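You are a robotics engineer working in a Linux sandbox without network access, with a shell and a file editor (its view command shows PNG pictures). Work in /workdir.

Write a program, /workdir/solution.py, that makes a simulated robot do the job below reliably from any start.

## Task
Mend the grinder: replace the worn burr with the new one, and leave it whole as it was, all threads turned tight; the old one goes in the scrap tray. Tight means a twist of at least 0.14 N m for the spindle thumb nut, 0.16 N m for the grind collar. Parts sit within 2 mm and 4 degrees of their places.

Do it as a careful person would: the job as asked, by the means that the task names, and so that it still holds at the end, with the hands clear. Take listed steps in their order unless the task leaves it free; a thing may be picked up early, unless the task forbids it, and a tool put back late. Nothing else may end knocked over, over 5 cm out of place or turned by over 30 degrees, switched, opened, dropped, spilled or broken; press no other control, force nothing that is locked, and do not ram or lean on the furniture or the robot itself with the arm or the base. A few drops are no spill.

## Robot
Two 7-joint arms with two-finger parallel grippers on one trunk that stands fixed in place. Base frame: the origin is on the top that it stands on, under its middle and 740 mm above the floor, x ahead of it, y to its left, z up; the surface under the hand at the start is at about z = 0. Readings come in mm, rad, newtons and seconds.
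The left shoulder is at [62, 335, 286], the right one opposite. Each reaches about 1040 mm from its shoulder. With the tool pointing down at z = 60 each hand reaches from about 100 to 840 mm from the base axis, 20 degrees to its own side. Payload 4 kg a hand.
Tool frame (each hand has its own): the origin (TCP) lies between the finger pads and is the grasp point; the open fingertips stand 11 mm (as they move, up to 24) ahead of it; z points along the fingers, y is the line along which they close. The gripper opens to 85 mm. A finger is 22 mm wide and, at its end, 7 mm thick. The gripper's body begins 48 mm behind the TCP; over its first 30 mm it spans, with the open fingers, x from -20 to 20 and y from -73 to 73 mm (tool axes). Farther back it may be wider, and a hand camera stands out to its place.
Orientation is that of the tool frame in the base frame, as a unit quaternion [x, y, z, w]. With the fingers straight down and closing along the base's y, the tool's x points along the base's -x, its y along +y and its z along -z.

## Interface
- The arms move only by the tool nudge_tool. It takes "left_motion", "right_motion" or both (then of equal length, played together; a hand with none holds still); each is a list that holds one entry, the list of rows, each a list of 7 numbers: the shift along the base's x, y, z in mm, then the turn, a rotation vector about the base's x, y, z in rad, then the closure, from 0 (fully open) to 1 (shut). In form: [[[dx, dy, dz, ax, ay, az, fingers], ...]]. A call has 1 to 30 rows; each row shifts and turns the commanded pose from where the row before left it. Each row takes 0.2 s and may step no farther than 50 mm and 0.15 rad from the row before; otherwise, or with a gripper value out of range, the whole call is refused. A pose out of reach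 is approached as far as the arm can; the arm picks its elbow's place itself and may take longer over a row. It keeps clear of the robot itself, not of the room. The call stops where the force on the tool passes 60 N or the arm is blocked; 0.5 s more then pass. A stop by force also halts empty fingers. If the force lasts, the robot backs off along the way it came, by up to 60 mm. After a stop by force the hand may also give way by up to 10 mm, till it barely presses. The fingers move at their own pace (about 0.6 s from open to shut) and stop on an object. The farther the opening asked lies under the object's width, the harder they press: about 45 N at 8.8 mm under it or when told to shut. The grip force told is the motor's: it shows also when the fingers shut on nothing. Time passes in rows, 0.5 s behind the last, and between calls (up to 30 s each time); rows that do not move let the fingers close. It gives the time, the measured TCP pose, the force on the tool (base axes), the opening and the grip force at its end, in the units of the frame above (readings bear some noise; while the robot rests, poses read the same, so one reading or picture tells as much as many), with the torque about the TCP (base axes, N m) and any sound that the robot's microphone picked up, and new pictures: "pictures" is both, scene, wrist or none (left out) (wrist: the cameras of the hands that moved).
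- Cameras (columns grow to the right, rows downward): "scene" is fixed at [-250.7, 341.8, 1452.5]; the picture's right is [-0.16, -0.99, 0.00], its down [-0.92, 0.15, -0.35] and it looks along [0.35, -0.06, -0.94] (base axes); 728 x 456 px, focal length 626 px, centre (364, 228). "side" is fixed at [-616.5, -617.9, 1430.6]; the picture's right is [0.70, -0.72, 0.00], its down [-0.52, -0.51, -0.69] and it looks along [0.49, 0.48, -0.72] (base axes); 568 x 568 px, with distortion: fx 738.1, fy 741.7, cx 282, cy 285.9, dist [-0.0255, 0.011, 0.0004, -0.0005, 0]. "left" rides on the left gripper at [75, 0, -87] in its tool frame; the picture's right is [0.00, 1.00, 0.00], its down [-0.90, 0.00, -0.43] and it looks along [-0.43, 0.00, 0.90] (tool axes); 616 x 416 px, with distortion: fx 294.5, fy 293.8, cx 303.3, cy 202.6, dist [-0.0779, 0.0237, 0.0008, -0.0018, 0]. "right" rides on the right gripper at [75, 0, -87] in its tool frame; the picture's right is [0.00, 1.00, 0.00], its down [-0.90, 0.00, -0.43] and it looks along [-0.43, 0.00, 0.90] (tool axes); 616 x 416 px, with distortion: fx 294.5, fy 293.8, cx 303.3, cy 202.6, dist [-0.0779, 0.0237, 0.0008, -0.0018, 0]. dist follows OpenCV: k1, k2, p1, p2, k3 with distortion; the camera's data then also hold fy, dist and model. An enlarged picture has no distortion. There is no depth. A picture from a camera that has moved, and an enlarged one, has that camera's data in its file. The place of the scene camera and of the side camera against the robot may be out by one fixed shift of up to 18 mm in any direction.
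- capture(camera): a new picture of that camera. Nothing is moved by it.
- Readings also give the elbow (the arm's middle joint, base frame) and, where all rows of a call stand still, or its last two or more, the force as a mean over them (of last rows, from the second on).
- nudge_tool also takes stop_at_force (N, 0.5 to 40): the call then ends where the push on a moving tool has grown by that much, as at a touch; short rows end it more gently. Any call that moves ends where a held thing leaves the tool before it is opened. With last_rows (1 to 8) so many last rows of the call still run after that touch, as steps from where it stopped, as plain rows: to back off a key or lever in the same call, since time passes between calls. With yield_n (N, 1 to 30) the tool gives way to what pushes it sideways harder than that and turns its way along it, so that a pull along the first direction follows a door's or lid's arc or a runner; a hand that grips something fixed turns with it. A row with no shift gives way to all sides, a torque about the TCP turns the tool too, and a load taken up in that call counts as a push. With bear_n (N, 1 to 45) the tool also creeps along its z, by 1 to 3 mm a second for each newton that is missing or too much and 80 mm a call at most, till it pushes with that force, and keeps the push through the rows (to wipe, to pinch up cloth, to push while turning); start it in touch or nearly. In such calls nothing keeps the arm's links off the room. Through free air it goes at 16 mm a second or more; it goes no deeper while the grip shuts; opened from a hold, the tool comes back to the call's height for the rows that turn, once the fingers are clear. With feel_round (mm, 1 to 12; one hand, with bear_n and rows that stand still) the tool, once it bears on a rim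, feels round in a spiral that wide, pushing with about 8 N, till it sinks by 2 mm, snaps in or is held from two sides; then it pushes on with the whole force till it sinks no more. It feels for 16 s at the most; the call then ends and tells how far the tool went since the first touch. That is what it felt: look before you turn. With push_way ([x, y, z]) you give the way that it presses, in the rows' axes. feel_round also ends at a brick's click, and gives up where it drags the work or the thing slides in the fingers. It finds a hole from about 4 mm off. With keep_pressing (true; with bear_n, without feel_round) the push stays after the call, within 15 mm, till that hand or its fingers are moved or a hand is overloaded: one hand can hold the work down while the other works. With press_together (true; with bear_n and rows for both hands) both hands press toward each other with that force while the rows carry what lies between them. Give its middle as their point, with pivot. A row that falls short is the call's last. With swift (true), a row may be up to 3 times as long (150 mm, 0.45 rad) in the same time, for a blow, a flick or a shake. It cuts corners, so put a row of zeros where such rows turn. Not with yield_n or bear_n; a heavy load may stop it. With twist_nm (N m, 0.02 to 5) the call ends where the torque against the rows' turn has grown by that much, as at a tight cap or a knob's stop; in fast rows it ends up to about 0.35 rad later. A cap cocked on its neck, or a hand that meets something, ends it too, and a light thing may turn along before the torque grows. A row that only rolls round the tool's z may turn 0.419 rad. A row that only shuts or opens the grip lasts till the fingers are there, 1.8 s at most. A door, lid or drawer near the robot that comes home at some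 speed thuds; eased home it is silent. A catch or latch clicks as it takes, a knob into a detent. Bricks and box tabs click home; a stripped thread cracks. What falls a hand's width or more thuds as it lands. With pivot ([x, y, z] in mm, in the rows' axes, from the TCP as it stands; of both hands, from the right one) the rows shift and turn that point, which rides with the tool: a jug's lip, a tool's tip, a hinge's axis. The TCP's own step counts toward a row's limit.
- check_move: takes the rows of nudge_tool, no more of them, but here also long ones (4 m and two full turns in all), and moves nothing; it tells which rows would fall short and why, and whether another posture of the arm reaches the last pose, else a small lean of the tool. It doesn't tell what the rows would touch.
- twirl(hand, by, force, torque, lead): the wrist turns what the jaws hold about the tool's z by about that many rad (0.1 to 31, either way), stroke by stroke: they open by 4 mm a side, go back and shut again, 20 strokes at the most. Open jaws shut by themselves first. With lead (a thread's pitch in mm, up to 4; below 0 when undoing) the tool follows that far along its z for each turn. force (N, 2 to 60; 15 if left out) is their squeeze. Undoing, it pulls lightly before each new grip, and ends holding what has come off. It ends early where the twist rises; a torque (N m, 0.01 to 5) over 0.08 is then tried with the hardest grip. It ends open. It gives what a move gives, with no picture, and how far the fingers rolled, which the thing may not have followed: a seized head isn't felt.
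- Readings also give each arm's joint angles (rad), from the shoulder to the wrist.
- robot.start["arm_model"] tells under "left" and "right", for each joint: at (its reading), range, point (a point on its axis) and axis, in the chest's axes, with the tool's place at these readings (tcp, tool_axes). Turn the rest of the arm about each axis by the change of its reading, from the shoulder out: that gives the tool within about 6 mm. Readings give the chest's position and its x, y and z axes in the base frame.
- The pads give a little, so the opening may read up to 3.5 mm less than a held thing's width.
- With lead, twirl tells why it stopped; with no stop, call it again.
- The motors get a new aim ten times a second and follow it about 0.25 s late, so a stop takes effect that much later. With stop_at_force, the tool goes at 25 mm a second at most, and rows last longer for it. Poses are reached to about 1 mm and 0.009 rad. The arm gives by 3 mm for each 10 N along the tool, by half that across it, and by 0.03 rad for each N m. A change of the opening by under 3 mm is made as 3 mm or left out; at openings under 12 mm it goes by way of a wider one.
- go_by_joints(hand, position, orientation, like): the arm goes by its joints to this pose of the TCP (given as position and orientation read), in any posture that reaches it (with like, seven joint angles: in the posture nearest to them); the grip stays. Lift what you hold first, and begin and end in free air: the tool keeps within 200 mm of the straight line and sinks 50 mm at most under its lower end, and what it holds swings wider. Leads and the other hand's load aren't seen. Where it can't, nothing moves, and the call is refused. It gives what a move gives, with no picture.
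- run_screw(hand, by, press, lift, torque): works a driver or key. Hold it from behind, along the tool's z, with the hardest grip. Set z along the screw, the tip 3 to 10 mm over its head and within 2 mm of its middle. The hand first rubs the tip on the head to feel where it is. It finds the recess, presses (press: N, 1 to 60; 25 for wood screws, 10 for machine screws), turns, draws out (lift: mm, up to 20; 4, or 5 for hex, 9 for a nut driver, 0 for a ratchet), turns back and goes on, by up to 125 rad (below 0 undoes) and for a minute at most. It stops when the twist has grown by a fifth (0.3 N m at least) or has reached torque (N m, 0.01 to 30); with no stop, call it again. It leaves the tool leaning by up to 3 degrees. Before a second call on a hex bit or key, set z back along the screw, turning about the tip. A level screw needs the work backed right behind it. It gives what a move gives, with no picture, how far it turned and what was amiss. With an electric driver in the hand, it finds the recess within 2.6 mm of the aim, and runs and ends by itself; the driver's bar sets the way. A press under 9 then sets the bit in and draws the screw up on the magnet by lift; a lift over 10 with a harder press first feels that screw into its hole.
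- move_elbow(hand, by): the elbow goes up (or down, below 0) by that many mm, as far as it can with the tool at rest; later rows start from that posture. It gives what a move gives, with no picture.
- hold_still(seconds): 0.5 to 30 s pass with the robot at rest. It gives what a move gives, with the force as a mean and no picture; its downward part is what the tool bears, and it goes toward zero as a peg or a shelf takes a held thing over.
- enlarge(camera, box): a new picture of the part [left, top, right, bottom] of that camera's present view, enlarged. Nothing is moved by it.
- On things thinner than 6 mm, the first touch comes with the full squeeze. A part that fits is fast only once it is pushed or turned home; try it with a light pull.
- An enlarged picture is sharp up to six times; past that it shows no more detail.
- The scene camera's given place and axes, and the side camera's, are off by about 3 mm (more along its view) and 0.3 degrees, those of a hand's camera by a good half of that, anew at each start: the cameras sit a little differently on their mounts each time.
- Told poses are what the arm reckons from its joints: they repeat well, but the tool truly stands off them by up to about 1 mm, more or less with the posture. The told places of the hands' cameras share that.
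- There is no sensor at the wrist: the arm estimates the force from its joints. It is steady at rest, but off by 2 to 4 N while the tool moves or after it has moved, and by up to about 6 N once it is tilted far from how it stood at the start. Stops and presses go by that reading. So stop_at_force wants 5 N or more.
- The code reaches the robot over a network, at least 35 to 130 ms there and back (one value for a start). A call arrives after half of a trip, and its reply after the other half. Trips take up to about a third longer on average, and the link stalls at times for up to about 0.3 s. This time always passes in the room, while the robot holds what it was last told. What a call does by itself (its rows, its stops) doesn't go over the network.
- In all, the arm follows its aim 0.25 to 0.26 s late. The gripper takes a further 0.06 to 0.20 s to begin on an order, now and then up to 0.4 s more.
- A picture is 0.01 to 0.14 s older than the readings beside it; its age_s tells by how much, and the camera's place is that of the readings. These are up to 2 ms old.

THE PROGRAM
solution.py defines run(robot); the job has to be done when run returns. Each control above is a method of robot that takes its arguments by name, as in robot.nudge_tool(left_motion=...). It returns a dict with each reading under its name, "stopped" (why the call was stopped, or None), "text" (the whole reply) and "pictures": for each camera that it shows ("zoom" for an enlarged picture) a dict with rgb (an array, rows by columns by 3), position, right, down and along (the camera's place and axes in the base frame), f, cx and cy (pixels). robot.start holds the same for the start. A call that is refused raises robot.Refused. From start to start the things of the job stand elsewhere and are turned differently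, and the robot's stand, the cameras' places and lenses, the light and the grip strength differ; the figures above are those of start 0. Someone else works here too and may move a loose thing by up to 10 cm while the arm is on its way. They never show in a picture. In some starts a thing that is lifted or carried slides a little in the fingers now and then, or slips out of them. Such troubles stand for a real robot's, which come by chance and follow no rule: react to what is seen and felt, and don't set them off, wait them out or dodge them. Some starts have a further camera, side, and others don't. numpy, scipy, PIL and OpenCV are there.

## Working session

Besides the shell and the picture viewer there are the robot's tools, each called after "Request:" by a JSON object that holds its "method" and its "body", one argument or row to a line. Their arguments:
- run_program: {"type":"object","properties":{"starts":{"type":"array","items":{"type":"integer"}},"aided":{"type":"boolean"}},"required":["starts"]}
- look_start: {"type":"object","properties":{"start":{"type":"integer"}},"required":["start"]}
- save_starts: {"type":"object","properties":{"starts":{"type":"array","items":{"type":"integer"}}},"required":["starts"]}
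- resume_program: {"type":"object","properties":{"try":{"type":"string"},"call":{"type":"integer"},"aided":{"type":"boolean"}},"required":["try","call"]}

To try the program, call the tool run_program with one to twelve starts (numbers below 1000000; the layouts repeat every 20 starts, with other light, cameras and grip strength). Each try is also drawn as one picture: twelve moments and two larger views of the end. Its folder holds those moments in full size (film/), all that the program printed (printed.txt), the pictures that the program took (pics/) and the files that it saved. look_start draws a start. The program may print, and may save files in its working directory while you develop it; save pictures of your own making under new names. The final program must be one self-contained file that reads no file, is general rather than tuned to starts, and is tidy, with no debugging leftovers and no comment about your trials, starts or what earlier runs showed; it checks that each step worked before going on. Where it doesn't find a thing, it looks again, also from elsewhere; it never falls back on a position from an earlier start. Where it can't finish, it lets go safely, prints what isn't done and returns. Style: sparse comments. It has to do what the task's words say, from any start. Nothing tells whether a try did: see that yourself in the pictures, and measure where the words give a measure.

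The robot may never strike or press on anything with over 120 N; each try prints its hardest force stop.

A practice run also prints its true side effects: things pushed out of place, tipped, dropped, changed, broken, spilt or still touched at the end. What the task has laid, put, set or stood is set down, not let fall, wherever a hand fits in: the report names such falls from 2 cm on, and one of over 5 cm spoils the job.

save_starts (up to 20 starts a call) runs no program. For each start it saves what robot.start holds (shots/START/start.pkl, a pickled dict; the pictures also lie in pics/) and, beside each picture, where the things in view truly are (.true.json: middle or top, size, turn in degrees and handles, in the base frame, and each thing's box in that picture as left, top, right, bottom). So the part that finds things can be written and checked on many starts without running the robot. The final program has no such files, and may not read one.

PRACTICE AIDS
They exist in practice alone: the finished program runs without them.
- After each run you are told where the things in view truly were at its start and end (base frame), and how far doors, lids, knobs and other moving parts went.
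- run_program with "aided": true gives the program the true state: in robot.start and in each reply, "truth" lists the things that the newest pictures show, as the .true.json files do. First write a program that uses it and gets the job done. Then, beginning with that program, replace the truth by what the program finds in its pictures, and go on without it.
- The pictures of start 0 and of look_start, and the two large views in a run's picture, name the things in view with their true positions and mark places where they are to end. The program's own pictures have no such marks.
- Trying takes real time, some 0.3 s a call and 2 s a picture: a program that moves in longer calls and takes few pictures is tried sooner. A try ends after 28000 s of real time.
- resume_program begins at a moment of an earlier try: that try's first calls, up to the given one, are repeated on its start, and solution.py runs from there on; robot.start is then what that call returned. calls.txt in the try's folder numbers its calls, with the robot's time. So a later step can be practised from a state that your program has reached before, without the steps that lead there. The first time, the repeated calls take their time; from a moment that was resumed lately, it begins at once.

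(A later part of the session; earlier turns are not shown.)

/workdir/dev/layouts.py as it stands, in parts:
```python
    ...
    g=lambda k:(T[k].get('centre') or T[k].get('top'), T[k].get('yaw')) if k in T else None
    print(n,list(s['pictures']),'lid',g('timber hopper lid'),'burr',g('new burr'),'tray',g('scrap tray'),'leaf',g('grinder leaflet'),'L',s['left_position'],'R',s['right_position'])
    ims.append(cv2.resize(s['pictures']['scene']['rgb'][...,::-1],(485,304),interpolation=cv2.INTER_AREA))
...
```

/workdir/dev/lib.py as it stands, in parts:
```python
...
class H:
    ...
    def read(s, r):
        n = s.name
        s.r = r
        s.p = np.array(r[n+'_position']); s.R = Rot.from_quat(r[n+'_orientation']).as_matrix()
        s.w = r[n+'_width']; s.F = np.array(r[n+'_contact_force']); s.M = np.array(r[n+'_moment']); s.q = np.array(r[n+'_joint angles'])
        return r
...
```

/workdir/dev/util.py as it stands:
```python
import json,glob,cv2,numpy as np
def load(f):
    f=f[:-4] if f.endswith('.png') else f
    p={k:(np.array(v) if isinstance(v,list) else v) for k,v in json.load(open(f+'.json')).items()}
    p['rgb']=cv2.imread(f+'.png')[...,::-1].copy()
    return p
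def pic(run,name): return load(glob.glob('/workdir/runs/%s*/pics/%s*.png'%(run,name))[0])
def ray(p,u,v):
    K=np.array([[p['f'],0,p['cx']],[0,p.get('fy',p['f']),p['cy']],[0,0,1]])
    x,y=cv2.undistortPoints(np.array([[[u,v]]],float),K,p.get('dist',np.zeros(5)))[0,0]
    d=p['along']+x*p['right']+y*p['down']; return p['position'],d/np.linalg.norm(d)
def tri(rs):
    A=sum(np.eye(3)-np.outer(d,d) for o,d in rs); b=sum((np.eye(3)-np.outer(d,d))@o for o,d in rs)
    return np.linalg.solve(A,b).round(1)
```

View /workdir/v/m.png

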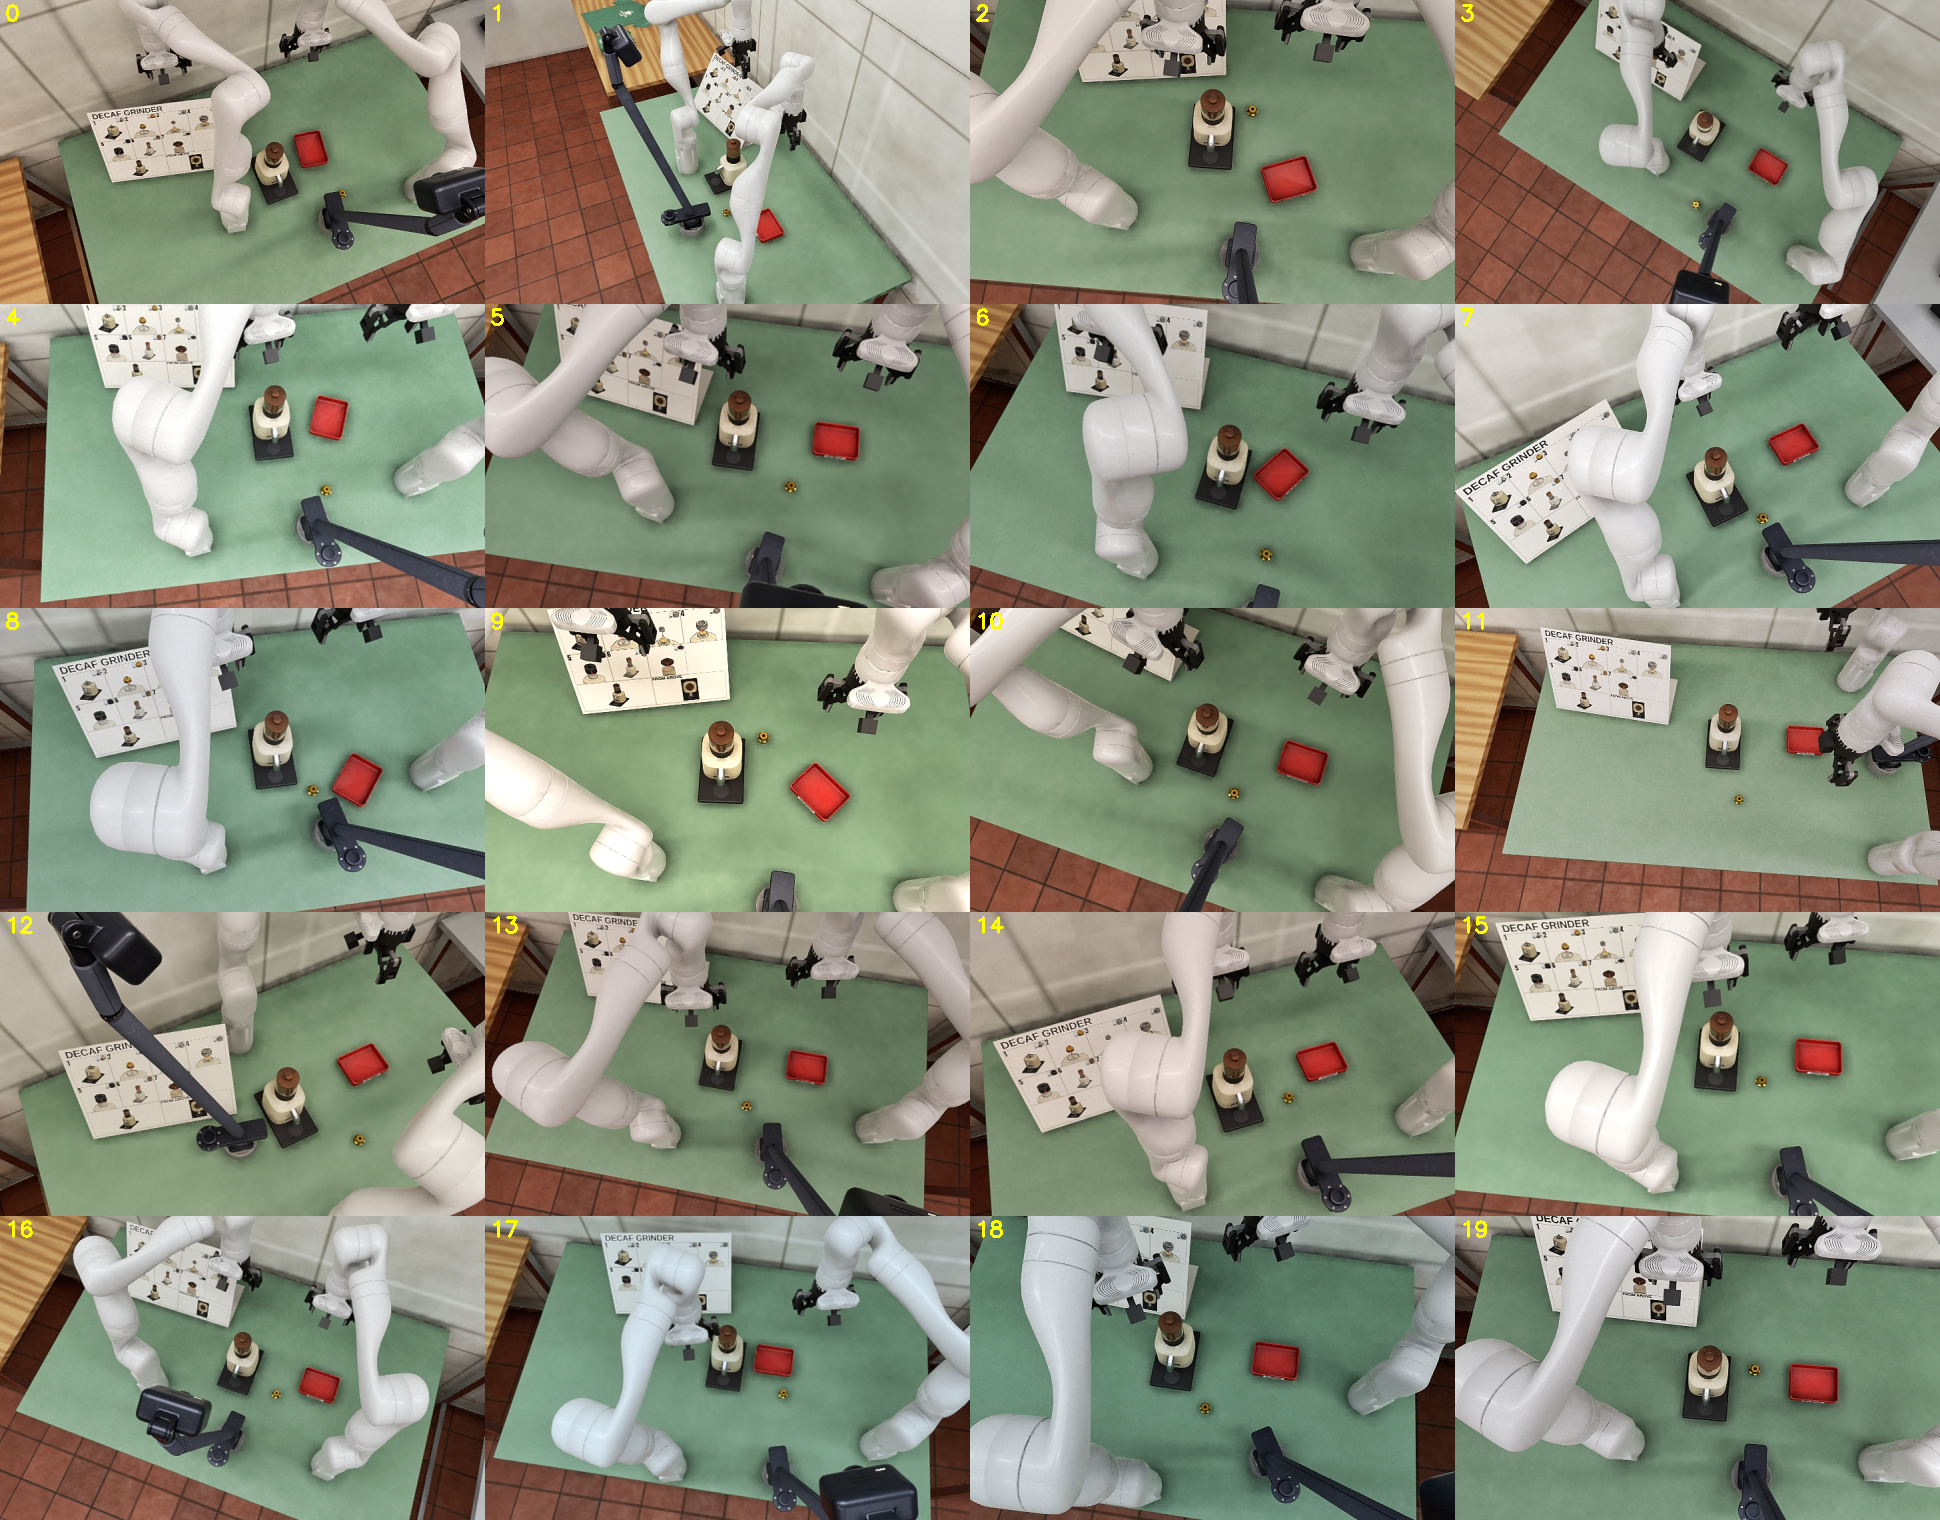

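```bash
cd /workdir; mkdir -p src; cat > src/a_vision.py <<'E'
"""Replace the worn burr of a coffee grinder. Lengths are in mm, angles in rad."""
from dataclasses import dataclass
from functools import cached_property

import cv2
import numpy as np
from scipy import ndimage
from scipy.optimize import least_squares
from scipy.spatial.transform import Rotation

UP = np.array([0.0, 0.0, 1.0])
CELL = 4.0
GRID = np.stack(np.mgrid[-400:1000:CELL, -900:900:CELL], -1)


@dataclass(eq=False)
class Part:
    """A round part; heights count from its foot."""

    name: str
    seat: float  # height of the foot in the whole grinder
    height: float
    radius: float
    face: float  # height of the face by which it is located
    circles: tuple  # radius and height over that face
    width: float  # between the fingers
    grip: float  # height of the TCP
    opening: float
    entry: float  # how deep it goes in or over what lies below
    pitch: float = 0.0
    tight: float = 0.0
    foot: np.ndarray = None
    fitted: bool = True
    home: np.ndarray = None
    heading: float = 0.0


def grinder_parts():
    burr = dict(seat=126, height=22, radius=16, face=22, circles=((9.5, 0), (4.75, 0), (16, -13)),
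                width=32, grip=26.5, opening=46, entry=32)
    return [
        Part("lid", 201, 28, 29.5, 13.5, ((27.7, 0), (29.3, -1.5)), 22, 39, 44, 6),
        Part("hopper", 151, 56, 29, 56, ((29, 0), (26, 0)), 58, 49, 80, 6),
        Part("collar", 121, 36, 29.6, 36, ((28.7, 0), (19.2, -0.4)), 59.2, 27, 76, 25, 1.5, 0.16),
        Part("ring", 123, 27, 23.4, 27, ((22.4, -0.3), (13.9, -0.3)), 46.8, 31, 64, 40),
        Part("nut", 148, 15, 10.4, 15, ((9.9, 0), (4.3, 0)), 20, 27, 34, 3, 1.25, 0.14),
        Part("worn burr", **burr),
        Part("new burr", **burr, fitted=False),
    ]


class Setback(Exception):
    """A step went wrong."""


def unit(v):
    return v / np.linalg.norm(v, axis=-1, keepdims=True)


def at_height(point, z):
    return np.array([point[0], point[1], z], float)


def apart(a, b):
    return np.linalg.norm(np.asarray(a)[..., :2] - np.asarray(b)[..., :2], axis=-1)


def plane_axes(normal):
    a = unit(np.cross([0.0, 1.0, 0.0] if abs(normal[1]) < 0.9 else UP, normal))
    return a, np.cross(normal, a)


def sample(image, pixels):
    return ndimage.map_coordinates(image, [pixels[..., 1], pixels[..., 0]], order=1)


def band_mean(plan, inner, outer):
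    n = int(outer / CELL)
    r = np.hypot(*np.mgrid[-n:n + 1, -n:n + 1]) * CELL
    kernel = ((r >= inner) & (r <= outer)).astype(np.float32)
    return cv2.filter2D(plan, -1, kernel / kernel.sum())


class View:
    """A picture with its camera."""

    def __init__(self, picture, shift=0.0):
        self.rgb = np.array(picture["rgb"], np.float32)
        self.origin = np.array(picture["position"], float) + shift
        self.axes = np.array([picture["right"], picture["down"], picture["along"]], float)
        self.f = np.array([picture["f"], picture.get("fy", picture["f"])], float)
        self.c = np.array([picture["cx"], picture["cy"]], float) - 0.5
        self.dist = np.array(picture.get("dist", np.zeros(5)), float)

    def project(self, points):
        d = (points - self.origin) @ self.axes.T
        x, y = (np.clip(d[..., i] / np.maximum(d[..., 2], 1e-3), -2, 2) for i in (0, 1))
        k1, k2, p1, p2, k3 = self.dist
        r2 = x * x + y * y
        k = 1 + r2 * (k1 + r2 * (k2 + r2 * k3))
        bent = [x * k + 2 * p1 * x * y + p2 * (r2 + 2 * x * x),
                y * k + p1 * (r2 + 2 * y * y) + 2 * p2 * x * y]
        return np.stack(bent, -1) * self.f + self.c

    def rays(self, pixels):
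        if not len(pixels):
            return np.zeros((0, 3))
        xy = cv2.undistortPoints(((pixels - self.c) / self.f)[:, None], np.eye(3), self.dist)[:, 0]
        return np.c_[xy, np.ones(len(xy))] @ self.axes

    def hit(self, rays, point, normal=UP):
        return self.origin + rays * ((point - self.origin) @ normal / (rays @ normal))[:, None]

    def plan(self, mask, z=0.0):
        """The mask as it falls on the grid at this height."""
        points = np.dstack([GRID, np.full(GRID.shape[:2], z)])
        return sample(mask.astype(np.float32), self.project(points))

    @cached_property
    def colours(self):
        """Masks by hue, judged against the green of the table."""
        light = np.log(cv2.GaussianBlur(self.rgb, (0, 0), 0.7) + 4)
        red, blue = light[..., 0] - light[..., 1], light[..., 2] - light[..., 1]
        green = (red < -0.06) & (blue < -0.04)
        if green.any():
            red, blue = red - np.median(red[green]), blue - np.median(blue[green])
        return {
            "table": green & (np.abs(red) < 0.15) & (np.abs(blue) < 0.15),
            "timber": (red > 0.42) & (red < 0.95) & (blue > -0.42) & (blue < 0.12),
            "gold": (red > 0.2) & (blue < -0.38),
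            "red": (red > 0.85) & (blue > -0.25),
        }

    @cached_property
    def edges(self):
        """Rays through edge points, and through points a pixel along their edges."""
        image = cv2.GaussianBlur(np.sqrt(self.rgb + 8), (0, 0), 1.0 if self.dist.any() else 1.5)
        gx, gy = (cv2.Sobel(image, cv2.CV_32F, i, 1 - i) / 8 for i in (1, 0))
        a, b = (gx * gx - gy * gy).sum(2), 2 * (gx * gy).sum(2)
        size = np.sqrt(((gx * gx + gy * gy).sum(2) + np.hypot(a, b)) / 2)
        v, u = np.nonzero(size > max(4 * np.percentile(size, 30), 0.06))
        angle = np.arctan2(b[v, u], a[v, u]) / 2
        across = np.c_[np.cos(angle), np.sin(angle)]
        pixels, middle = np.c_[u, v].astype(float), size[v, u]
        low, high = (sample(size, pixels + s * across) for s in (-1, 1))
        crest = (middle > low) & (middle >= high)
        offset = 0.5 * (low - high) / np.minimum(low + high - 2 * middle, -1e-9)
        pixels = (pixels + across * offset[:, None])[crest]
        return self.rays(pixels), self.rays(pixels + across[crest, ::-1] * [-1, 1])

    def blobs(self, colour, z, radius):
        """Likely middles of round patches of a colour that have table around them."""
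        plan = self.plan(self.colours[colour], z)
        table = band_mean(self.plan(self.colours["table"], z), 1.5 * radius, 3.5 * radius)
        score = band_mean(plan, 0, 0.9 * radius) - 2 * band_mean(plan, 1.5 * radius, 2.2 * radius)
        score *= np.minimum(table / 0.4, 1)
        score = cv2.GaussianBlur(score, (0, 0), 1)
        peaks = (score == ndimage.maximum_filter(score, 13)) & (score > 0.15)
        return list(zip(GRID[peaks], score[peaks]))

    def tray(self):
        """Middle, long axis and half sides of the red tray, if it shows whole."""
        plan = (self.plan(self.colours["red"], 22) > 0.5).astype(np.uint8)
        table = band_mean(self.plan(self.colours["table"], 22), 90, 130)
        for outline in cv2.findContours(plan, cv2.RETR_EXTERNAL, cv2.CHAIN_APPROX_NONE)[0]:
            corners = GRID[0, 0] + CELL * cv2.boxPoints(cv2.minAreaRect(outline))[:, ::-1]
            short, long = sorted(np.diff(corners[:3], axis=0), key=np.linalg.norm)
            sides = np.linalg.norm([long, short], axis=1) + CELL
            middle = corners.mean(0)
            if np.abs(sides - TRAY_SIDES).max() < 14 and table[tuple(cell_of(middle))] > 0.2:
                return middle, unit(long)
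        return None

    def circle_peaks(self, part, centre, reach, normal=UP):
        """Likely centres of the part's face near a point."""
        basis = np.array(plane_axes(normal))
        cell = max(0.4, 0.6 * np.linalg.norm(centre - self.origin) / self.f[0])
        half, n = int((reach + part.radius) / cell) + 5, int(part.radius / cell) + 4
        i, j = np.mgrid[-n:n + 1, -n:n + 1] * cell
        score = 0
        for radius, rise in part.circles:
            level = centre + (self.origin - centre) * rise / ((self.origin - centre) @ normal)
            first, second = ((self.hit(r, level, normal) - level) @ basis.T for r in self.edges)
            cells, step = np.rint(first / cell).astype(int) + half, second - first
            inside = ((cells >= 0) & (cells <= 2 * half)).all(1)
            ring = np.exp(-0.5 * ((np.hypot(i, j) - radius) / (1.4 * cell)) ** 2) / (2 * np.pi * radius)
            angle = 2 * np.arctan2(step[:, 0], -step[:, 1])
            shift = (level - centre - rise * normal) @ basis.T / cell
            for wave in (np.cos, np.sin):
                votes = np.zeros((2 * half + 1,) * 2, np.float32)
                np.add.at(votes, tuple(cells[inside].T), (np.linalg.norm(step, axis=1) * wave(angle))[inside])
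                votes = cv2.filter2D(votes, -1, ring * wave(2 * np.arctan2(j, i)), borderType=cv2.BORDER_CONSTANT)
                score = score + ndimage.shift(votes, shift, order=1) / len(part.circles)
        offsets = np.stack(np.mgrid[-half:half + 1, -half:half + 1], -1) * cell
        peaks = (score == ndimage.maximum_filter(score, 9)) & (score > 0.1) & (apart(offsets, [0, 0]) <= reach)
        return centre + offsets[peaks][np.argsort(-score[peaks])[:3]] @ basis

    def fit_face(self, part, centre, normal=UP, hinge=None):
        """Centre and normal of the face, with its distance from its size, and the share of it seen."""
        radii, rises = np.array(part.circles, float).T
        a, b = plane_axes(normal)
        fine = max(0.45, np.linalg.norm(centre - self.origin) / self.f[0])
        near = np.linalg.norm(self.hit(self.edges[0], centre, normal) - centre, axis=1) < 2 * part.radius
        first, second = (rays[near] for rays in self.edges)

        def pose(x):
            c = centre + x[0] * a + x[1] * b
            c = c + (self.origin - c) * x[2] / ((self.origin - c) @ normal)
            return c, normal if hinge is None else Rotation.from_rotvec(hinge * x[3] / 30).apply(normal)

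        def spokes(x, rays, rise):
            c, n = pose(x)
            middles = c + np.reshape(rise, (-1, 1)) * n
            return self.hit(rays, middles, n) - middles

        def misfit(x, rays, which):
            return np.r_[np.linalg.norm(spokes(x, rays, rises[which]), axis=1) - radii[which], 0.05 * x[2:]]

        x = np.zeros(4)
        for window in fine * np.array([3, 2.2, 1.6, 1.2, 1.2]):
            gaps = np.abs([np.linalg.norm(spokes(x, first, h), axis=1) - r for r, h in part.circles])
            which = gaps.argmin(0)
            d = spokes(x, first, rises[which])
            along = unit(spokes(x, second, rises[which]) - d)
            use = (gaps.min(0) < window) & (np.abs((unit(d) * along).sum(1)) < 0.65)
            if use.sum() < 15:
                return centre, normal, 0.0
            x = least_squares(misfit, x, args=(first[use], which[use]), loss="cauchy", f_scale=window / 2).x
        sector = (np.arctan2(d @ b, d @ a) / np.pi * 18 % 36).astype(int)
        return *pose(x), len(set(zip(which[use], sector[use]))) / 36 / len(radii)

    def find_face(self, part, centre, reach, normal=UP, hinge=None):
        fits = [self.fit_face(part, c, normal, hinge) for c in self.circle_peaks(part, centre, reach, normal)]
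        return max(fits, key=lambda fit: fit[2], default=(centre, normal, 0.0))


TRAY_SIDES = np.array([130.0, 100.0])


def cell_of(points):
    cells = np.rint((np.asarray(points)[..., :2] - GRID[0, 0]) / CELL).astype(int)
    return np.moveaxis(np.clip(cells, 0, np.array(GRID.shape[:2]) - 1), -1, 0)
E
cat > dev/t_coarse.py <<'E'
import sys,pickle,json,glob,time,numpy as np
np.set_printoptions(suppress=True,precision=2,linewidth=200)
exec(open('src/a_vision.py').read())
for n in range(20):
    s=pickle.load(open(f'shots/{n}/start.pkl','rb'))
    T={}
    for f in glob.glob(f'shots/{n}/pics/*.true.json'):
        for t in json.load(open(f))['things']: T[t['name']]=t
    print('==',n)
    for cam in s['pictures']:
        t0=time.time()
        v=View(s['pictures'][cam])
        out=[]
        for name,col,z,r in (('timber hopper lid','timber',215,29),('new burr','gold',14,16)):
            c=np.array(T[name]['centre'])
            out.append([(int(apart(p,c)),round(float(sc),2)) for p,sc in sorted(v.blobs(col,z,r),key=lambda b:-b[1])])
        tr=v.tray(); c=T.get('scrap tray',{}).get('centre') or T.get('decaf scrap',{}).get('top')
        print('  ',cam,'lid',out[0],'burr',out[1],'tray',None if tr is None else (tr[0],None if c is None else int(apart(tr[0],c))),round(time.time()-t0,2))
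E
python3 dev/t_coarse.py
```

```text
== 0
   scene lid [(18, 0.92), (476, 0.36), (684, 0.33), (646, 0.26), (672, 0.22)] burr [(17, 0.55), (959, 0.38), (954, 0.27)] tray (array([255.37,   3.97]), 16) 0.16
   right lid [] burr [] tray None 0.14
   left lid [] burr [] tray None 0.13
   side lid [(18, 0.67), (619, 0.35), (754, 0.24)] burr [(11, 0.81), (963, 0.41), (380, 0.33), (904, 0.26), (320, 0.18), (314, 0.17), (617, 0.17), (435, 0.16), (711, 0.15)] tray (array([256.,   8.]), 13) 0.14
== 1
   scene lid [(22, 0.66), (493, 0.27), (527, 0.21), (703, 0.21)] burr [(7, 0.78), (870, 0.24), (863, 0.18), (401, 0.17)] tray (array([274.44, -93.28]), 10) 0.14
   right lid [] burr [] tray (array([278.34, -83.07]), 0) 0.13
   left lid [(2, 0.92)] burr [(9, 0.47)] tray None 0.13
   side lid [(10, 0.7), (432, 0.35), (638, 0.34), (469, 0.23), (424, 0.18)] burr [(12, 0.82)] tray None 0.14
== 2
   scene lid [(12, 0.92), (622, 0.51), (591, 0.35), (540, 0.34), (564, 0.21)] burr [(8, 0.81)] tray (array([ 210., -104.]), 8) 0.13
   right lid [(0, 0.92), (507, 0.59)] burr [(2, 0.79)] tray None 0.13
   left lid [(4, 0.93)] burr [(4, 0.84)] tray (array([214.77, -99.29]), 4) 0.13
   side lid [(145, 0.55), (611, 0.15), (635, 0.15)] burr [(13, 0.75), (694, 0.37), (599, 0.36)] tray None 0.14
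== 3
   scene lid [(13, 0.91), (587, 0.74), (481, 0.22), (613, 0.2), (512, 0.2), (691, 0.17)] burr [(14, 0.82)] tray (array([290., -28.]), 15) 0.14
   right lid [] burr [] tray None 0.13
   left lid [(5, 0.89), (511, 0.21)] burr [] tray (array([286., -30.]), 13) 0.12
   side lid [(68, 0.57), (17, 0.56), (676, 0.29), (391, 0.19)] burr [(17, 0.84), (517, 0.57), (289, 0.21), (475, 0.2)] tray None 0.14
== 4
   scene lid [(8, 0.91), (618, 0.6), (565, 0.35), (560, 0.16), (621, 0.16)] burr [(6, 0.79), (862, 0.26)] tray (array([ 309.21, -162.21]), 6) 0.14
   right lid [(5, 0.91), (535, 0.6)] burr [] tray (array([ 313.4 , -157.32]), 0) 0.13
   left lid [(1, 0.93), (460, 0.58)] burr [] tray (array([ 314.47, -155.8 ]), 1) 0.13
   side lid [(27, 0.69), (464, 0.36), (511, 0.34), (519, 0.26)] burr [(13, 0.8), (414, 0.27)] tray (array([ 306.77, -168.15]), 12) 0.13
== 5
   scene lid [(17, 0.9), (470, 0.4), (475, 0.35), (688, 0.18)] burr [(18, 0.8)] tray (array([405.1 , -73.07]), 19) 0.13
   right lid [(11, 0.89), (543, 0.37)] burr [(12, 0.23)] tray (array([406.92, -94.62]), 2) 0.13
   left lid [(1, 0.93)] burr [(6, 0.73)] tray (array([406.91, -88.23]), 3) 0.13
   side lid [(10, 0.66), (586, 0.19), (563, 0.15)] burr [(10, 0.84), (452, 0.31), (405, 0.19)] tray None 0.13
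== 6
   scene lid [(4, 0.9), (616, 0.43), (544, 0.35)] burr [(2, 0.82), (884, 0.36), (904, 0.32), (878, 0.18), (894, 0.17)] tray (array([392.82,  32.58]), 2) 0.14
   right lid [(4, 0.83), (509, 0.54)] burr [(367, 0.26), (427, 0.15)] tray (array([ 422., -540.]), 570) 0.13
   left lid [(3, 0.84), (545, 0.29), (520, 0.25)] burr [(929, 0.25)] tray (array([390.12,  31.53]), 3) 0.13
   side lid [(18, 0.66), (573, 0.18)] burr [(14, 0.85), (466, 0.28), (971, 0.22), (401, 0.21), (519, 0.18)] tray None 0.13
== 7
   scene lid [(10, 0.93), (478, 0.3), (629, 0.22), (630, 0.18)] burr [(8, 0.81), (846, 0.17)] tray (array([ 275.92, -234.08]), 6) 0.13
   right lid [(4, 0.9), (550, 0.36)] burr [] tray (array([ 284., -232.]), 3) 0.13
   left lid [(1, 0.94)] burr [] tray None 0.12
   side lid [(550, 0.58), (74, 0.33), (476, 0.23)] burr [(19, 0.85)] tray None 0.13
== 8
   scene lid [(11, 0.93), (686, 0.42), (667, 0.42), (634, 0.34), (495, 0.32), (561, 0.27)] burr [(15, 0.8), (809, 0.35)] tray (array([ 123.66, -136.71]), 16) 0.13
   right lid [(6, 0.86)] burr [] tray None 0.13
   left lid [(6, 0.92), (497, 0.37)] burr [(834, 0.36)] tray None 0.13
   side lid [(22, 0.78), (456, 0.35), (506, 0.26), (439, 0.26)] burr [(18, 0.83)] tray (array([ 117.2, -144.4]), 16) 0.13
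== 9
   scene lid [(15, 0.92)] burr [(13, 0.78)] tray (array([285.32, -81.68]), 13) 0.13
   right lid [(25, 0.48), (493, 0.26)] burr [(1, 0.83)] tray (array([300.2 , -81.98]), 3) 0.13
   left lid [(4, 0.89), (536, 0.68)] burr [(5, 0.82), (821, 0.47), (817, 0.18)] tray (array([306.39, -67.51]), 19) 0.13
   side lid [(15, 0.57), (80, 0.48), (320, 0.25), (672, 0.17)] burr [(13, 0.87), (433, 0.34), (322, 0.24)] tray None 0.13
== 10
   scene lid [(8, 0.93), (443, 0.38), (449, 0.27), (599, 0.22)] burr [(10, 0.8)] tray (array([341.88, -77.53]), 12) 0.14
   right lid [(8, 0.71), (511, 0.42)] burr [] tray (array([331.94, -73.73]), 2) 0.13
   left lid [(0, 0.92), (452, 0.29)] burr [(6, 0.78)] tray (array([330.24, -70.94]), 4) 0.14
   side lid [(12, 0.59), (61, 0.52), (440, 0.24)] burr [(14, 0.87), (374, 0.29), (421, 0.24)] tray None 0.13
== 11
   scene lid [(7, 0.89), (602, 0.35), (631, 0.35)] burr [(9, 0.78)] tray (array([267.35, -94.47]), 11) 0.13
   right lid [(295, 0.86), (18, 0.44), (348, 0.34), (358, 0.24), (433, 0.17)] burr [(1, 0.77)] tray (array([260.89, -85.09]), 1) 0.12
   left lid [(10, 0.67), (370, 0.28)] burr [(5, 0.47), (390, 0.21)] tray (array([262.15, -82.38]), 4) 0.12
   side lid [(16, 0.63), (411, 0.2)] burr [(18, 0.83), (411, 0.53), (231, 0.19)] tray None 0.14
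== 12
   scene lid [(4, 0.9)] burr [(11, 0.8), (611, 0.18), (280, 0.16)] tray (array([422.47, 176.12]), 9) 0.13
   right lid [(529, 0.24), (524, 0.17)] burr [(3, 0.63), (652, 0.18)] tray (array([421.84, 169.01]), 2) 0.12
   left lid [(261, 0.69), (349, 0.33), (533, 0.16)] burr [(7, 0.82)] tray (array([421.59, 170.03]), 3) 0.13
   side lid [(16, 0.64), (788, 0.23), (450, 0.18), (420, 0.15)] burr [(21, 0.84), (327, 0.35), (257, 0.23), (285, 0.22), (553, 0.16)] tray None 0.14
== 13
   scene lid [(20, 0.92), (467, 0.36), (683, 0.31), (701, 0.19), (587, 0.17), (603, 0.17)] burr [(19, 0.75), (644, 0.25), (594, 0.16)] tray (array([ 265.54, -118.31]), 21) 0.13
   right lid [(10, 0.86)] burr [] tray (array([ 271.62, -141.92]), 3) 0.13
   left lid [(2, 0.92), (445, 0.43)] burr [(847, 0.16)] tray (array([ 270.18, -133.18]), 6) 0.13
   side lid [(549, 0.53), (56, 0.49), (18, 0.43), (499, 0.18)] burr [(13, 0.82), (511, 0.17), (397, 0.15)] tray None 0.15
== 14
   scene lid [(11, 0.87), (562, 0.35), (614, 0.33), (566, 0.32)] burr [(11, 0.81), (850, 0.17)] tray (array([ 296., -162.]), 9) 0.14
   right lid [(18, 0.31)] burr [(2, 0.39)] tray (array([ 304., -154.]), 2) 0.13
   left lid [(2, 0.93)] burr [(2, 0.82)] tray (array([ 304., -152.]), 4) 0.14
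   side lid [(20, 0.53), (68, 0.46)] burr [(17, 0.83)] tray (array([ 294., -168.]), 15) 0.14
== 15
   scene lid [(9, 0.91), (674, 0.52), (636, 0.36), (590, 0.34)] burr [(14, 0.77), (830, 0.28), (868, 0.2), (225, 0.17)] tray (array([ 342.14, -155.36]), 14) 0.14
   right lid [(11, 0.65)] burr [] tray (array([ 346., -152.]), 18) 0.13
   left lid [(3, 0.94), (477, 0.38)] burr [(2, 0.83), (847, 0.26)] tray (array([ 326.46, -152.31]), 2) 0.14
   side lid [(11, 0.84), (435, 0.29), (466, 0.17)] burr [(10, 0.82), (828, 0.3), (319, 0.27)] tray (array([ 337.55, -151.28]), 9) 0.14
== 16
   scene lid [(11, 0.92), (516, 0.35), (669, 0.24), (628, 0.16)] burr [(12, 0.75), (874, 0.34), (888, 0.22), (880, 0.17), (864, 0.16)] tray (array([ 312.4, -195.2]), 11) 0.14
   right lid [(7, 0.91), (527, 0.44)] burr [(6, 0.29)] tray (array([ 308.73, -204.59]), 3) 0.13
   left lid [(1, 0.94)] burr [(4, 0.77)] tray None 0.13
   side lid [(11, 0.62), (572, 0.32), (478, 0.17)] burr [(12, 0.86), (231, 0.41)] tray None 0.14
== 17
   scene lid [(16, 0.92), (733, 0.36), (702, 0.31), (515, 0.24), (507, 0.24), (601, 0.24), (649, 0.2), (620, 0.16)] burr [(19, 0.76), (931, 0.26)] tray (array([378.9 , -26.11]), 18) 0.14
   right lid [(9, 0.8), (511, 0.17)] burr [(7, 0.27), (408, 0.16)] tray (array([383.69, -44.46]), 0) 0.13
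   left lid [(7, 0.86), (464, 0.29), (468, 0.15)] burr [(3, 0.81), (902, 0.36)] tray (array([381.85, -41.23]), 3) 0.14
   side lid [(27, 0.63)] burr [(15, 0.86), (249, 0.44)] tray None 0.14
== 18
   scene lid [(19, 0.91), (678, 0.29)] burr [(15, 0.78)] tray (array([ 238.54, -125.79]), 16) 0.14
   right lid [(4, 0.9)] burr [(8, 0.44)] tray (array([ 250.04, -137.36]), 0) 0.13
   left lid [(3, 0.94), (417, 0.6), (495, 0.37)] burr [(3, 0.79)] tray (array([ 249.71, -134.15]), 2) 0.13
   side lid [(563, 0.46), (27, 0.45), (70, 0.34)] burr [(13, 0.84)] tray (array([ 233.66, -132.09]), 17) 0.14
== 19
   scene lid [(14, 0.95), (588, 0.59)] burr [(14, 0.78)] tray (array([ 250., -170.]), 14) 0.14
   right lid [(5, 0.81), (511, 0.2), (543, 0.18)] burr [(3, 0.8)] tray (array([ 260., -160.]), 0) 0.13
   left lid [(3, 0.94), (475, 0.24)] burr [(2, 0.79)] tray (array([ 260., -160.]), 0) 0.14
   side lid [(74, 0.48), (14, 0.44), (346, 0.24)] burr [(14, 0.86), (385, 0.15)] tray None 0.14
```

```bash
cd /workdir; python3 - <<'E'
import pickle
s=pickle.load(open('shots/0/start.pkl','rb'))
for k,v in s.items():
    if k=='pictures':
        for c,p in v.items(): print(c,{a:(b if a!='rgb' else b.shape) for a,b in p.items()})
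    else: print(k,str(v)[:1500])
E
grep -h -i "stop\|sound" runs/0{04,05,06,07,08,09,10,11,12,13,14}*/printed.txt | sed 's/.*q7//' | cut -c1-260 | sort | uniq | awk '{$1=""; print}' | sort | uniq -c | sort -rn | head -30
```

```text
stopped None
text t: 0.0
left_position: [424.3, 461.3, 409.4]
left_orientation: [0.001, 1.0, 0.0, 0.001]
left_contact_force: [0.0, 0.0, 0.1]
left_moment: [-0.01, 0.02, -0.01]
left_width: 85.1
left_gripper_force: 0.1
left_joint angles: [0.454, 0.246, 1.084, 1.363, -0.218, 1.656, -2.541]
left_elbow: [161.0, 291.2, 692.9]
right_position: [456.9, 51.7, 361.9]
right_orientation: [0.001, 1.0, 0.0, 0.0]
right_contact_force: [0.0, 0.0, 0.0]
right_moment: [0.0, -0.01, -0.01]
right_width: 85.1
right_gripper_force: 0.0
right_joint angles: [0.728, 0.607, -0.086, 0.838, 0.049, 1.698, 2.349]
right_elbow: [243.0, -174.0, 631.2]
chest position: [0.1, 0.2, 285.8]
chest axes: [[1.0, -0.0005, 0.0], [0.0005, 1.0, 0.0], [0.0, 0.0, 1.0]]
t 0.0
left_position [424.3, 461.3, 409.4]
left_orientation [0.001, 1.0, 0.0, 0.001]
left_contact_force [0.0, 0.0, 0.1]
left_moment [-0.01, 0.02, -0.01]
left_width 85.1
left_gripper_force 0.1
left_joint angles [0.454, 0.246, 1.084, 1.363, -0.218, 1.656, -2.541]
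left_elbow [161.0, 291.2, 692.9]
right_position [456.9, 51.7, 361.9]
right_orientation [0.001, 1.0, 0.0, 0.0]
right_contact_force [0.0, 0.0, 0.0]
right_moment [0.0, -0.01, -0.01]
right_width 85.1
right_gripper_force 0.0
right_joint angles [0.728, 0.607, -0.086, 0.838, 0.049, 1.698, 2.349]
right_elbow [243.0, -174.0, 631.2]
chest position [0.1, 0.2, 285.8]
chest axes [[1.0, -0.0005, 0.0], [0.0005, 1.0, 0.0], [0.0, 0.0, 1.0]]
scene {'position': array([-250.7,  341.8, 1452.5]), 'right': array([-0.1627, -0.9867,  0.    ]), 'down': array([-0.9225,  0.1522, -0.3547]), 'along': array([ 0.35  , -0.0577, -0.935 ]), 'f': 626.4, 'cx': 364.0, 'cy': 228.0, 'age_s': 0.107, 'rgb': (456, 728, 3)}
right {'position': array([381.6,  52. , 448.4]), 'right': array([0.0012, 1.    , 0.001 ]), 'down': array([ 0.9031, -0.0015,  0.4294]), 'along': array([ 4.294e-01,  4.000e-04, -9.031e-01]), 'f': 294.5, 'cx': 303.3, 'cy': 202.6, 'fy': 293.8, 'dist': array([-0.0779,  0.0237,  0.0008, -0.0018,  0.    ]), 'model': 'radial', 'age_s': 0.114, 'rgb': (416, 616, 3)}
left {'position': array([348.9, 461.5, 496.6]), 'right': array([0.0019, 1.    , 0.0014]), 'down': array([ 0.9019, -0.0024,  0.4318]), 'along': array([ 4.318e-01,  4.000e-04, -9.019e-01]), 'f': 294.5, 'cx': 303.3, 'cy': 202.6, 'fy': 293.8, 'dist': array([-0.0779,  0.0237,  0.0008, -0.0018,  0.    ]), 'model': 'radial', 'age_s': 0.09, 'rgb': (416, 616, 3)}
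side {'position': array([-616.5, -617.9, 1430.6]), 'right': array([ 0.6987, -0.7155,  0.    ]), 'down': array([-0.5178, -0.5056, -0.6901]), 'along': array([ 0.4937,  0.4821, -0.7237]), 'f': 738.1, 'cx': 282.0, 'cy': 285.9, 'fy': 741.7, 'dist': array([-0.0255,  0.011 ,  0.0004, -0.0005,  0.    ]), 'model': 'radial', 'age_s': 0.111, 'rgb': (568, 568, 3)}
arm_model {'left': {'at': [0.45344, 0.24592, 1.08367, 1.3638, -0.21886, 1.65684, -2.54207], 'range': [[-3.05433, 3.05433], [-2.19911, 2.19911], [-3.05433, 3.05433], [0.03491, 2.53073], [-3.05433, 3.05433], [-2.04204, 2.04204], [-3.05433, 3.05433]], 'point': [[60.0, 330.0, -128.3], [62.4, 334.8, 0.0], [111.2, 318.1, 204.1], [160.8, 290.6, 406.8], [336.0, 402.5, 423.7], [423.3, 461.7, 433.0], [423.8, 461.6, 265.6]], 'axis': [[0.0, 0.0, -1.0], [0.4381, 0.8989, 0.0], [0.2188, -0.1066, 0.9699], [-0.5655, 0.7962, 0.2151], [0.8232, 0.5609, 0.0878], [-0.563, 0.8265, -0.0012], [0.0023, 0.0001, -1.0]], 'slides': [False, False, False, False, False, False, False], 'tcp': [424.1, 461.6, 123.5], 'tool_axes': [[-1.0, 0.0016, -0.0023], [0.0016, 1.0, 0.0001], [0.0023, 0.0001, -1.0]]}, 'right': {'at': [0.72798, 0.60825, -0.08535, 0.83723, 0.04922, 1.69838, 2.34921], 'range': [[-3.05433, 3.05433], [-2.19911, 2.19911], [-3.05433, 3.05433], [0.03491, 2.53073], [-3.05433, 3.05433], [-2.04204, 2.04204], [-3.05433, 3.05433]], 'point': [[60.0, -330.0, -128.3], [63.6, -334.0, 0.0], [157.6, -258.8, 172.7], [242.8, -174.4, 345.7], [383.4, -22.8, 372.3], [457.1, 52.1, 385.7], [456.9, 52.1, 218.3]], 'axis': [[0.0, 0.0, 1.0], [-0.6653, 0.7466, 0.0], [-0.4266, -0.3802, -0.8207], [-0.7151, 0.6973, 0.0487], [-0.6969, -0.7059, -0.1265], [-0.7116, 0.7026, 0.0], [0.0005, 0.0006, 1.0]], 'slides': [False, False, False, False, False, False, False], 'tcp': [456.9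, 52.1, 76.2], 'tool_axes': [[-1.0, 0.0006, 0.0005], [0.0006, 1.
      3  ['stops so far: 2']
      2  ['stops so far: 2', "stopped in row 4 (left hand): the force on the tool changed by as much as was asked (hand on the other arm); the commanded pose now lies on the row's line, as far along as the tool got"]
      2  ["stopped in row 6 (left hand): the force on the tool changed by as much as was asked; the commanded pose now lies on the row's line, as far along as the tool got"]
      1  stopped in row 8 (left hand): the force on the tool changed by as much as was asked; the commanded pose now lies on the row's line, as far along as the tool got ["left joints allow a turn about the tool's z of: [1.571, -6.283]", "stopped in row 8 (left
      1  stopped in row 5 (left hand): the force on the tool changed by as much as was asked; the commanded pose now lies on the row's line, as far along as the tool got ["stopped in row 5 (left hand): the force on the tool changed by as much as was asked; the co
      1  ['stops so far: 3']
      1  ['stopped in row 2 (left hand): the torque grew by the amount asked; the commanded pose is now the measured one']
      1  ['fingers rolled: -11.519', 'strokes: 8', 'stopped: it turns too hard, or the strokes slip, at about 1.31 N m']
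      1  ['fingers rolled: -0.384', 'strokes: 2', 'stopped: it turns too hard, or the strokes slip, at about 1.14 N m']
      1  ['fingers rolled: -0.349', 'strokes: 2', 'stopped: it turns too hard, or the strokes slip, at about 1.14 N m']
      1  ["stopped in row 9 (left hand): the force on the tool changed by as much as was asked; the commanded pose now lies on the row's line, as far along as the tool got"]
      1  ["stopped in row 5 (left hand): the force on the tool changed by as much as was asked; the commanded pose now lies on the row's line, as far along as the tool got"]
      1  ["stopped in row 4 (left hand): the force on the tool changed by as much as was asked; the commanded pose now lies on the row's line, as far along as the tool got"]
      1  ["stopped in row 15 (left hand): the force on the tool changed by as much as was asked; the commanded pose now lies on the row's line, as far along as the tool got"]
```

```bash
cd /workdir; cat > dev/t_fine.py <<'E'
import sys,glob,time,numpy as np,cv2
np.set_printoptions(suppress=True,precision=2,linewidth=200)
exec(open('src/a_vision.py').read())
sys.path.insert(0,'dev')
from util import *
P={p.name:p for p in grinder_parts()}
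ims=[]
def test(run,name,part,z=None,hand=False):
    pc=pic(run,name); v=View(pc); p=P[part]
    mid=v.rays(np.array([[v.rgb.shape[1]/2,v.rgb.shape[0]/2]]))
    if hand:
        c=v.origin+mid[0]*0
        # tool frame from camera axes
        CAMR=np.array([[0,1,0],[-0.902,0,-0.431],[-0.431,0,0.902]]).T
        R=v.axes.T@CAMR.T; tcp=v.origin-R@[75,0,-87.]
        c=tcp+[0,0,p.face-p.grip]; 
    else:
        c=v.hit(mid,np.array([0,0,(p.seat if z is None else z)+p.face]))[0]
    t0=time.time()
    f,n,s=v.find_face(p,c,25)
    flat=v.hit((f-v.origin)[None],c)[0]
    print(run,name,part,'flat',flat,'d',flat-c,'dz',round(f[2]-c[2],2),'support',round(s,2),'range',int(np.linalg.norm(c-v.origin)),round(time.time()-t0,2))
    im=pc['rgb'][...,::-1].copy()
    a=np.linspace(0,2*np.pi,40)
    for r,h in p.circles:
        for u in v.project(f+np.c_[r*np.cos(a),r*np.sin(a),0*a+h]): cv2.circle(im,tuple(np.rint(u).astype(int)),1,(255,0,255),-1)
    ims.append(cv2.resize(im,(480,324)))
for s in (20,23,24,27,31,32):
    for k in ('006','010','014'): test(f'015_start{s}',k,'lid')
ims=ims[:1]
test('004','016','lid',hand=True); test('004','029','hopper'); test('004','038','hopper',hand=True)
test('005','048','collar'); test('008','084','collar',hand=True); test('008','095','ring'); test('008','105','ring',hand=True)
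test('008','116','nut'); test('011','201','nut',hand=True); test('011','214','worn burr'); test('011','236','new burr',0)
test('012','210','nut',0); test('012','231','new burr',hand=True); test('012','237','new burr'); test('012','249','nut',hand=True)
cv2.imwrite('v/m.png',np.vstack([np.hstack(ims[i:i+4]) for i in range(0,16,4)]))
E
python3 dev/t_fine.py
```

```text
015_start20 006 lid flat [210.49 172.68 214.5 ] d [-1.97 -2.45  0.  ] dz -0.8 support 1.0 range 164 0.17
015_start20 010 lid flat [212.65 173.22 214.5 ] d [ 1.95 -1.21  0.  ] dz -0.03 support 0.78 range 178 0.16
015_start20 014 lid flat [210.06 174.7  214.5 ] d [-3.13  0.46  0.  ] dz -0.84 support 1.0 range 178 0.14
015_start23 006 lid flat [266.14 247.41 214.5 ] d [-1.41 -1.    0.  ] dz -2.08 support 0.99 range 164 0.15
015_start23 010 lid flat [265.99 245.89 214.5 ] d [-0.33 -0.85  0.  ] dz -1.58 support 0.88 range 178 0.16
015_start23 014 lid flat [268.36 247.47 214.5 ] d [0.33 0.62 0.  ] dz -2.35 support 1.0 range 178 0.15
015_start24 006 lid flat [344.31  28.38 214.5 ] d [ 0.65 -0.48  0.  ] dz 0.88 support 0.93 range 164 0.16
015_start24 010 lid flat [342.95  28.55 214.5 ] d [-7.53  1.96  0.  ] dz 0.82 support 0.65 range 181 0.12
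015_start24 014 lid flat [343.49  26.82 214.5 ] d [-0.52 -0.03  0.  ] dz 1.04 support 1.0 range 177 0.16
015_start27 006 lid flat [276.85  60.99 214.5 ] d [ 1.32 -0.31  0.  ] dz 1.67 support 0.92 range 163 0.15
015_start27 010 lid flat [274.62  61.44 214.5 ] d [-8.33  1.03  0.  ] dz 1.82 support 0.57 range 182 0.11
015_start27 014 lid flat [275.68  58.79 214.5 ] d [-0.08 -0.91 -0.  ] dz 1.26 support 1.0 range 179 0.15
015_start31 006 lid flat [ 551.08 -101.17  214.5 ] d [-0.19  0.57  0.  ] dz -1.03 support 0.94 range 164 0.13
015_start31 010 lid flat [ 548.05 -101.6   214.5 ] d [-7.86  5.81  0.  ] dz -0.36 support 0.61 range 181 0.12
015_start31 014 lid flat [ 551.71 -103.92  214.5 ] d [ 0.95 -0.    0.  ] dz -1.14 support 1.0 range 178 0.15
015_start32 006 lid flat [143.88  82.53 214.5 ] d [-0.57 -1.75  0.  ] dz -2.52 support 1.0 range 164 0.16
015_start32 010 lid flat [143.53  82.92 214.5 ] d [ 0.56 -0.38  0.  ] dz -2.07 support 0.99 range 178 0.19
015_start32 014 lid flat [144.03  82.75 214.5 ] d [-0.69 -0.02  0.  ] dz -1.78 support 0.94 range 177 0.16
004 016 lid flat [296.23 132.88 237.67] d [ 1.79 -1.11  0.  ] dz -0.62 support 0.71 range 135 0.14
004 029 hopper flat [295.88 132.6  207.  ] d [14.28 -1.02  0.  ] dz -0.75 support 1.0 range 190 0.14
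004 038 hopper flat [294.87 132.71 230.39] d [ 0.79 -1.11  0.  ] dz -1.18 support 0.5 range 109 0.16
005 048 collar flat [295.57 132.77 157.  ] d [ 9.52 -0.8   0.  ] dz 3.2 support 0.9 range 164 0.16
008 084 collar flat [292.93 132.44 238.62] d [-0.72 -1.09  0.  ] dz -4.19 support 0.61 range 108 0.17
008 095 ring flat [295.59 132.7  150.  ] d [ 6.23 -1.06  0.  ] dz 4.02 support 0.88 range 173 0.17
008 105 ring flat [296.12 133.36 203.99] d [ 2.22 -1.08  0.  ] dz 3.45 support 0.68 range 117 0.16
008 116 nut flat [296.01 132.68 163.  ] d [12.36 -1.12  0.  ] dz 2.5 support 1.0 range 157 0.12
011 201 nut flat [292.39 133.3  218.51] d [-0.98 -0.99  0.  ] dz -1.25 support 1.0 range 124 0.12
011 214 worn burr flat [296.04 132.5  148.  ] d [ 6.45 -1.16  0.  ] dz -1.24 support 0.91 range 156 0.18
011 236 new burr flat [227.21 -18.78  22.  ] d [ 6.36 -1.17  0.  ] dz -0.81 support 0.97 range 175 0.15
012 210 nut flat [410.61 -61.08  15.  ] d [ 3.96 -0.82  0.  ] dz 2.41 support 1.0 range 177 0.11
012 231 new burr flat [293.69 133.01 185.5 ] d [ 0.73 -1.11  0.  ] dz -0.84 support 0.94 range 118 0.18
012 237 new burr flat [295.37 132.83 148.  ] d [ 5.75 -0.98  0.  ] dz -1.09 support 0.9 range 156 0.23
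012 249 nut flat [295.29 132.93 178.4 ] d [ 1.61 -1.07  0.  ] dz 1.09 support 0.94 range 124 0.15
```

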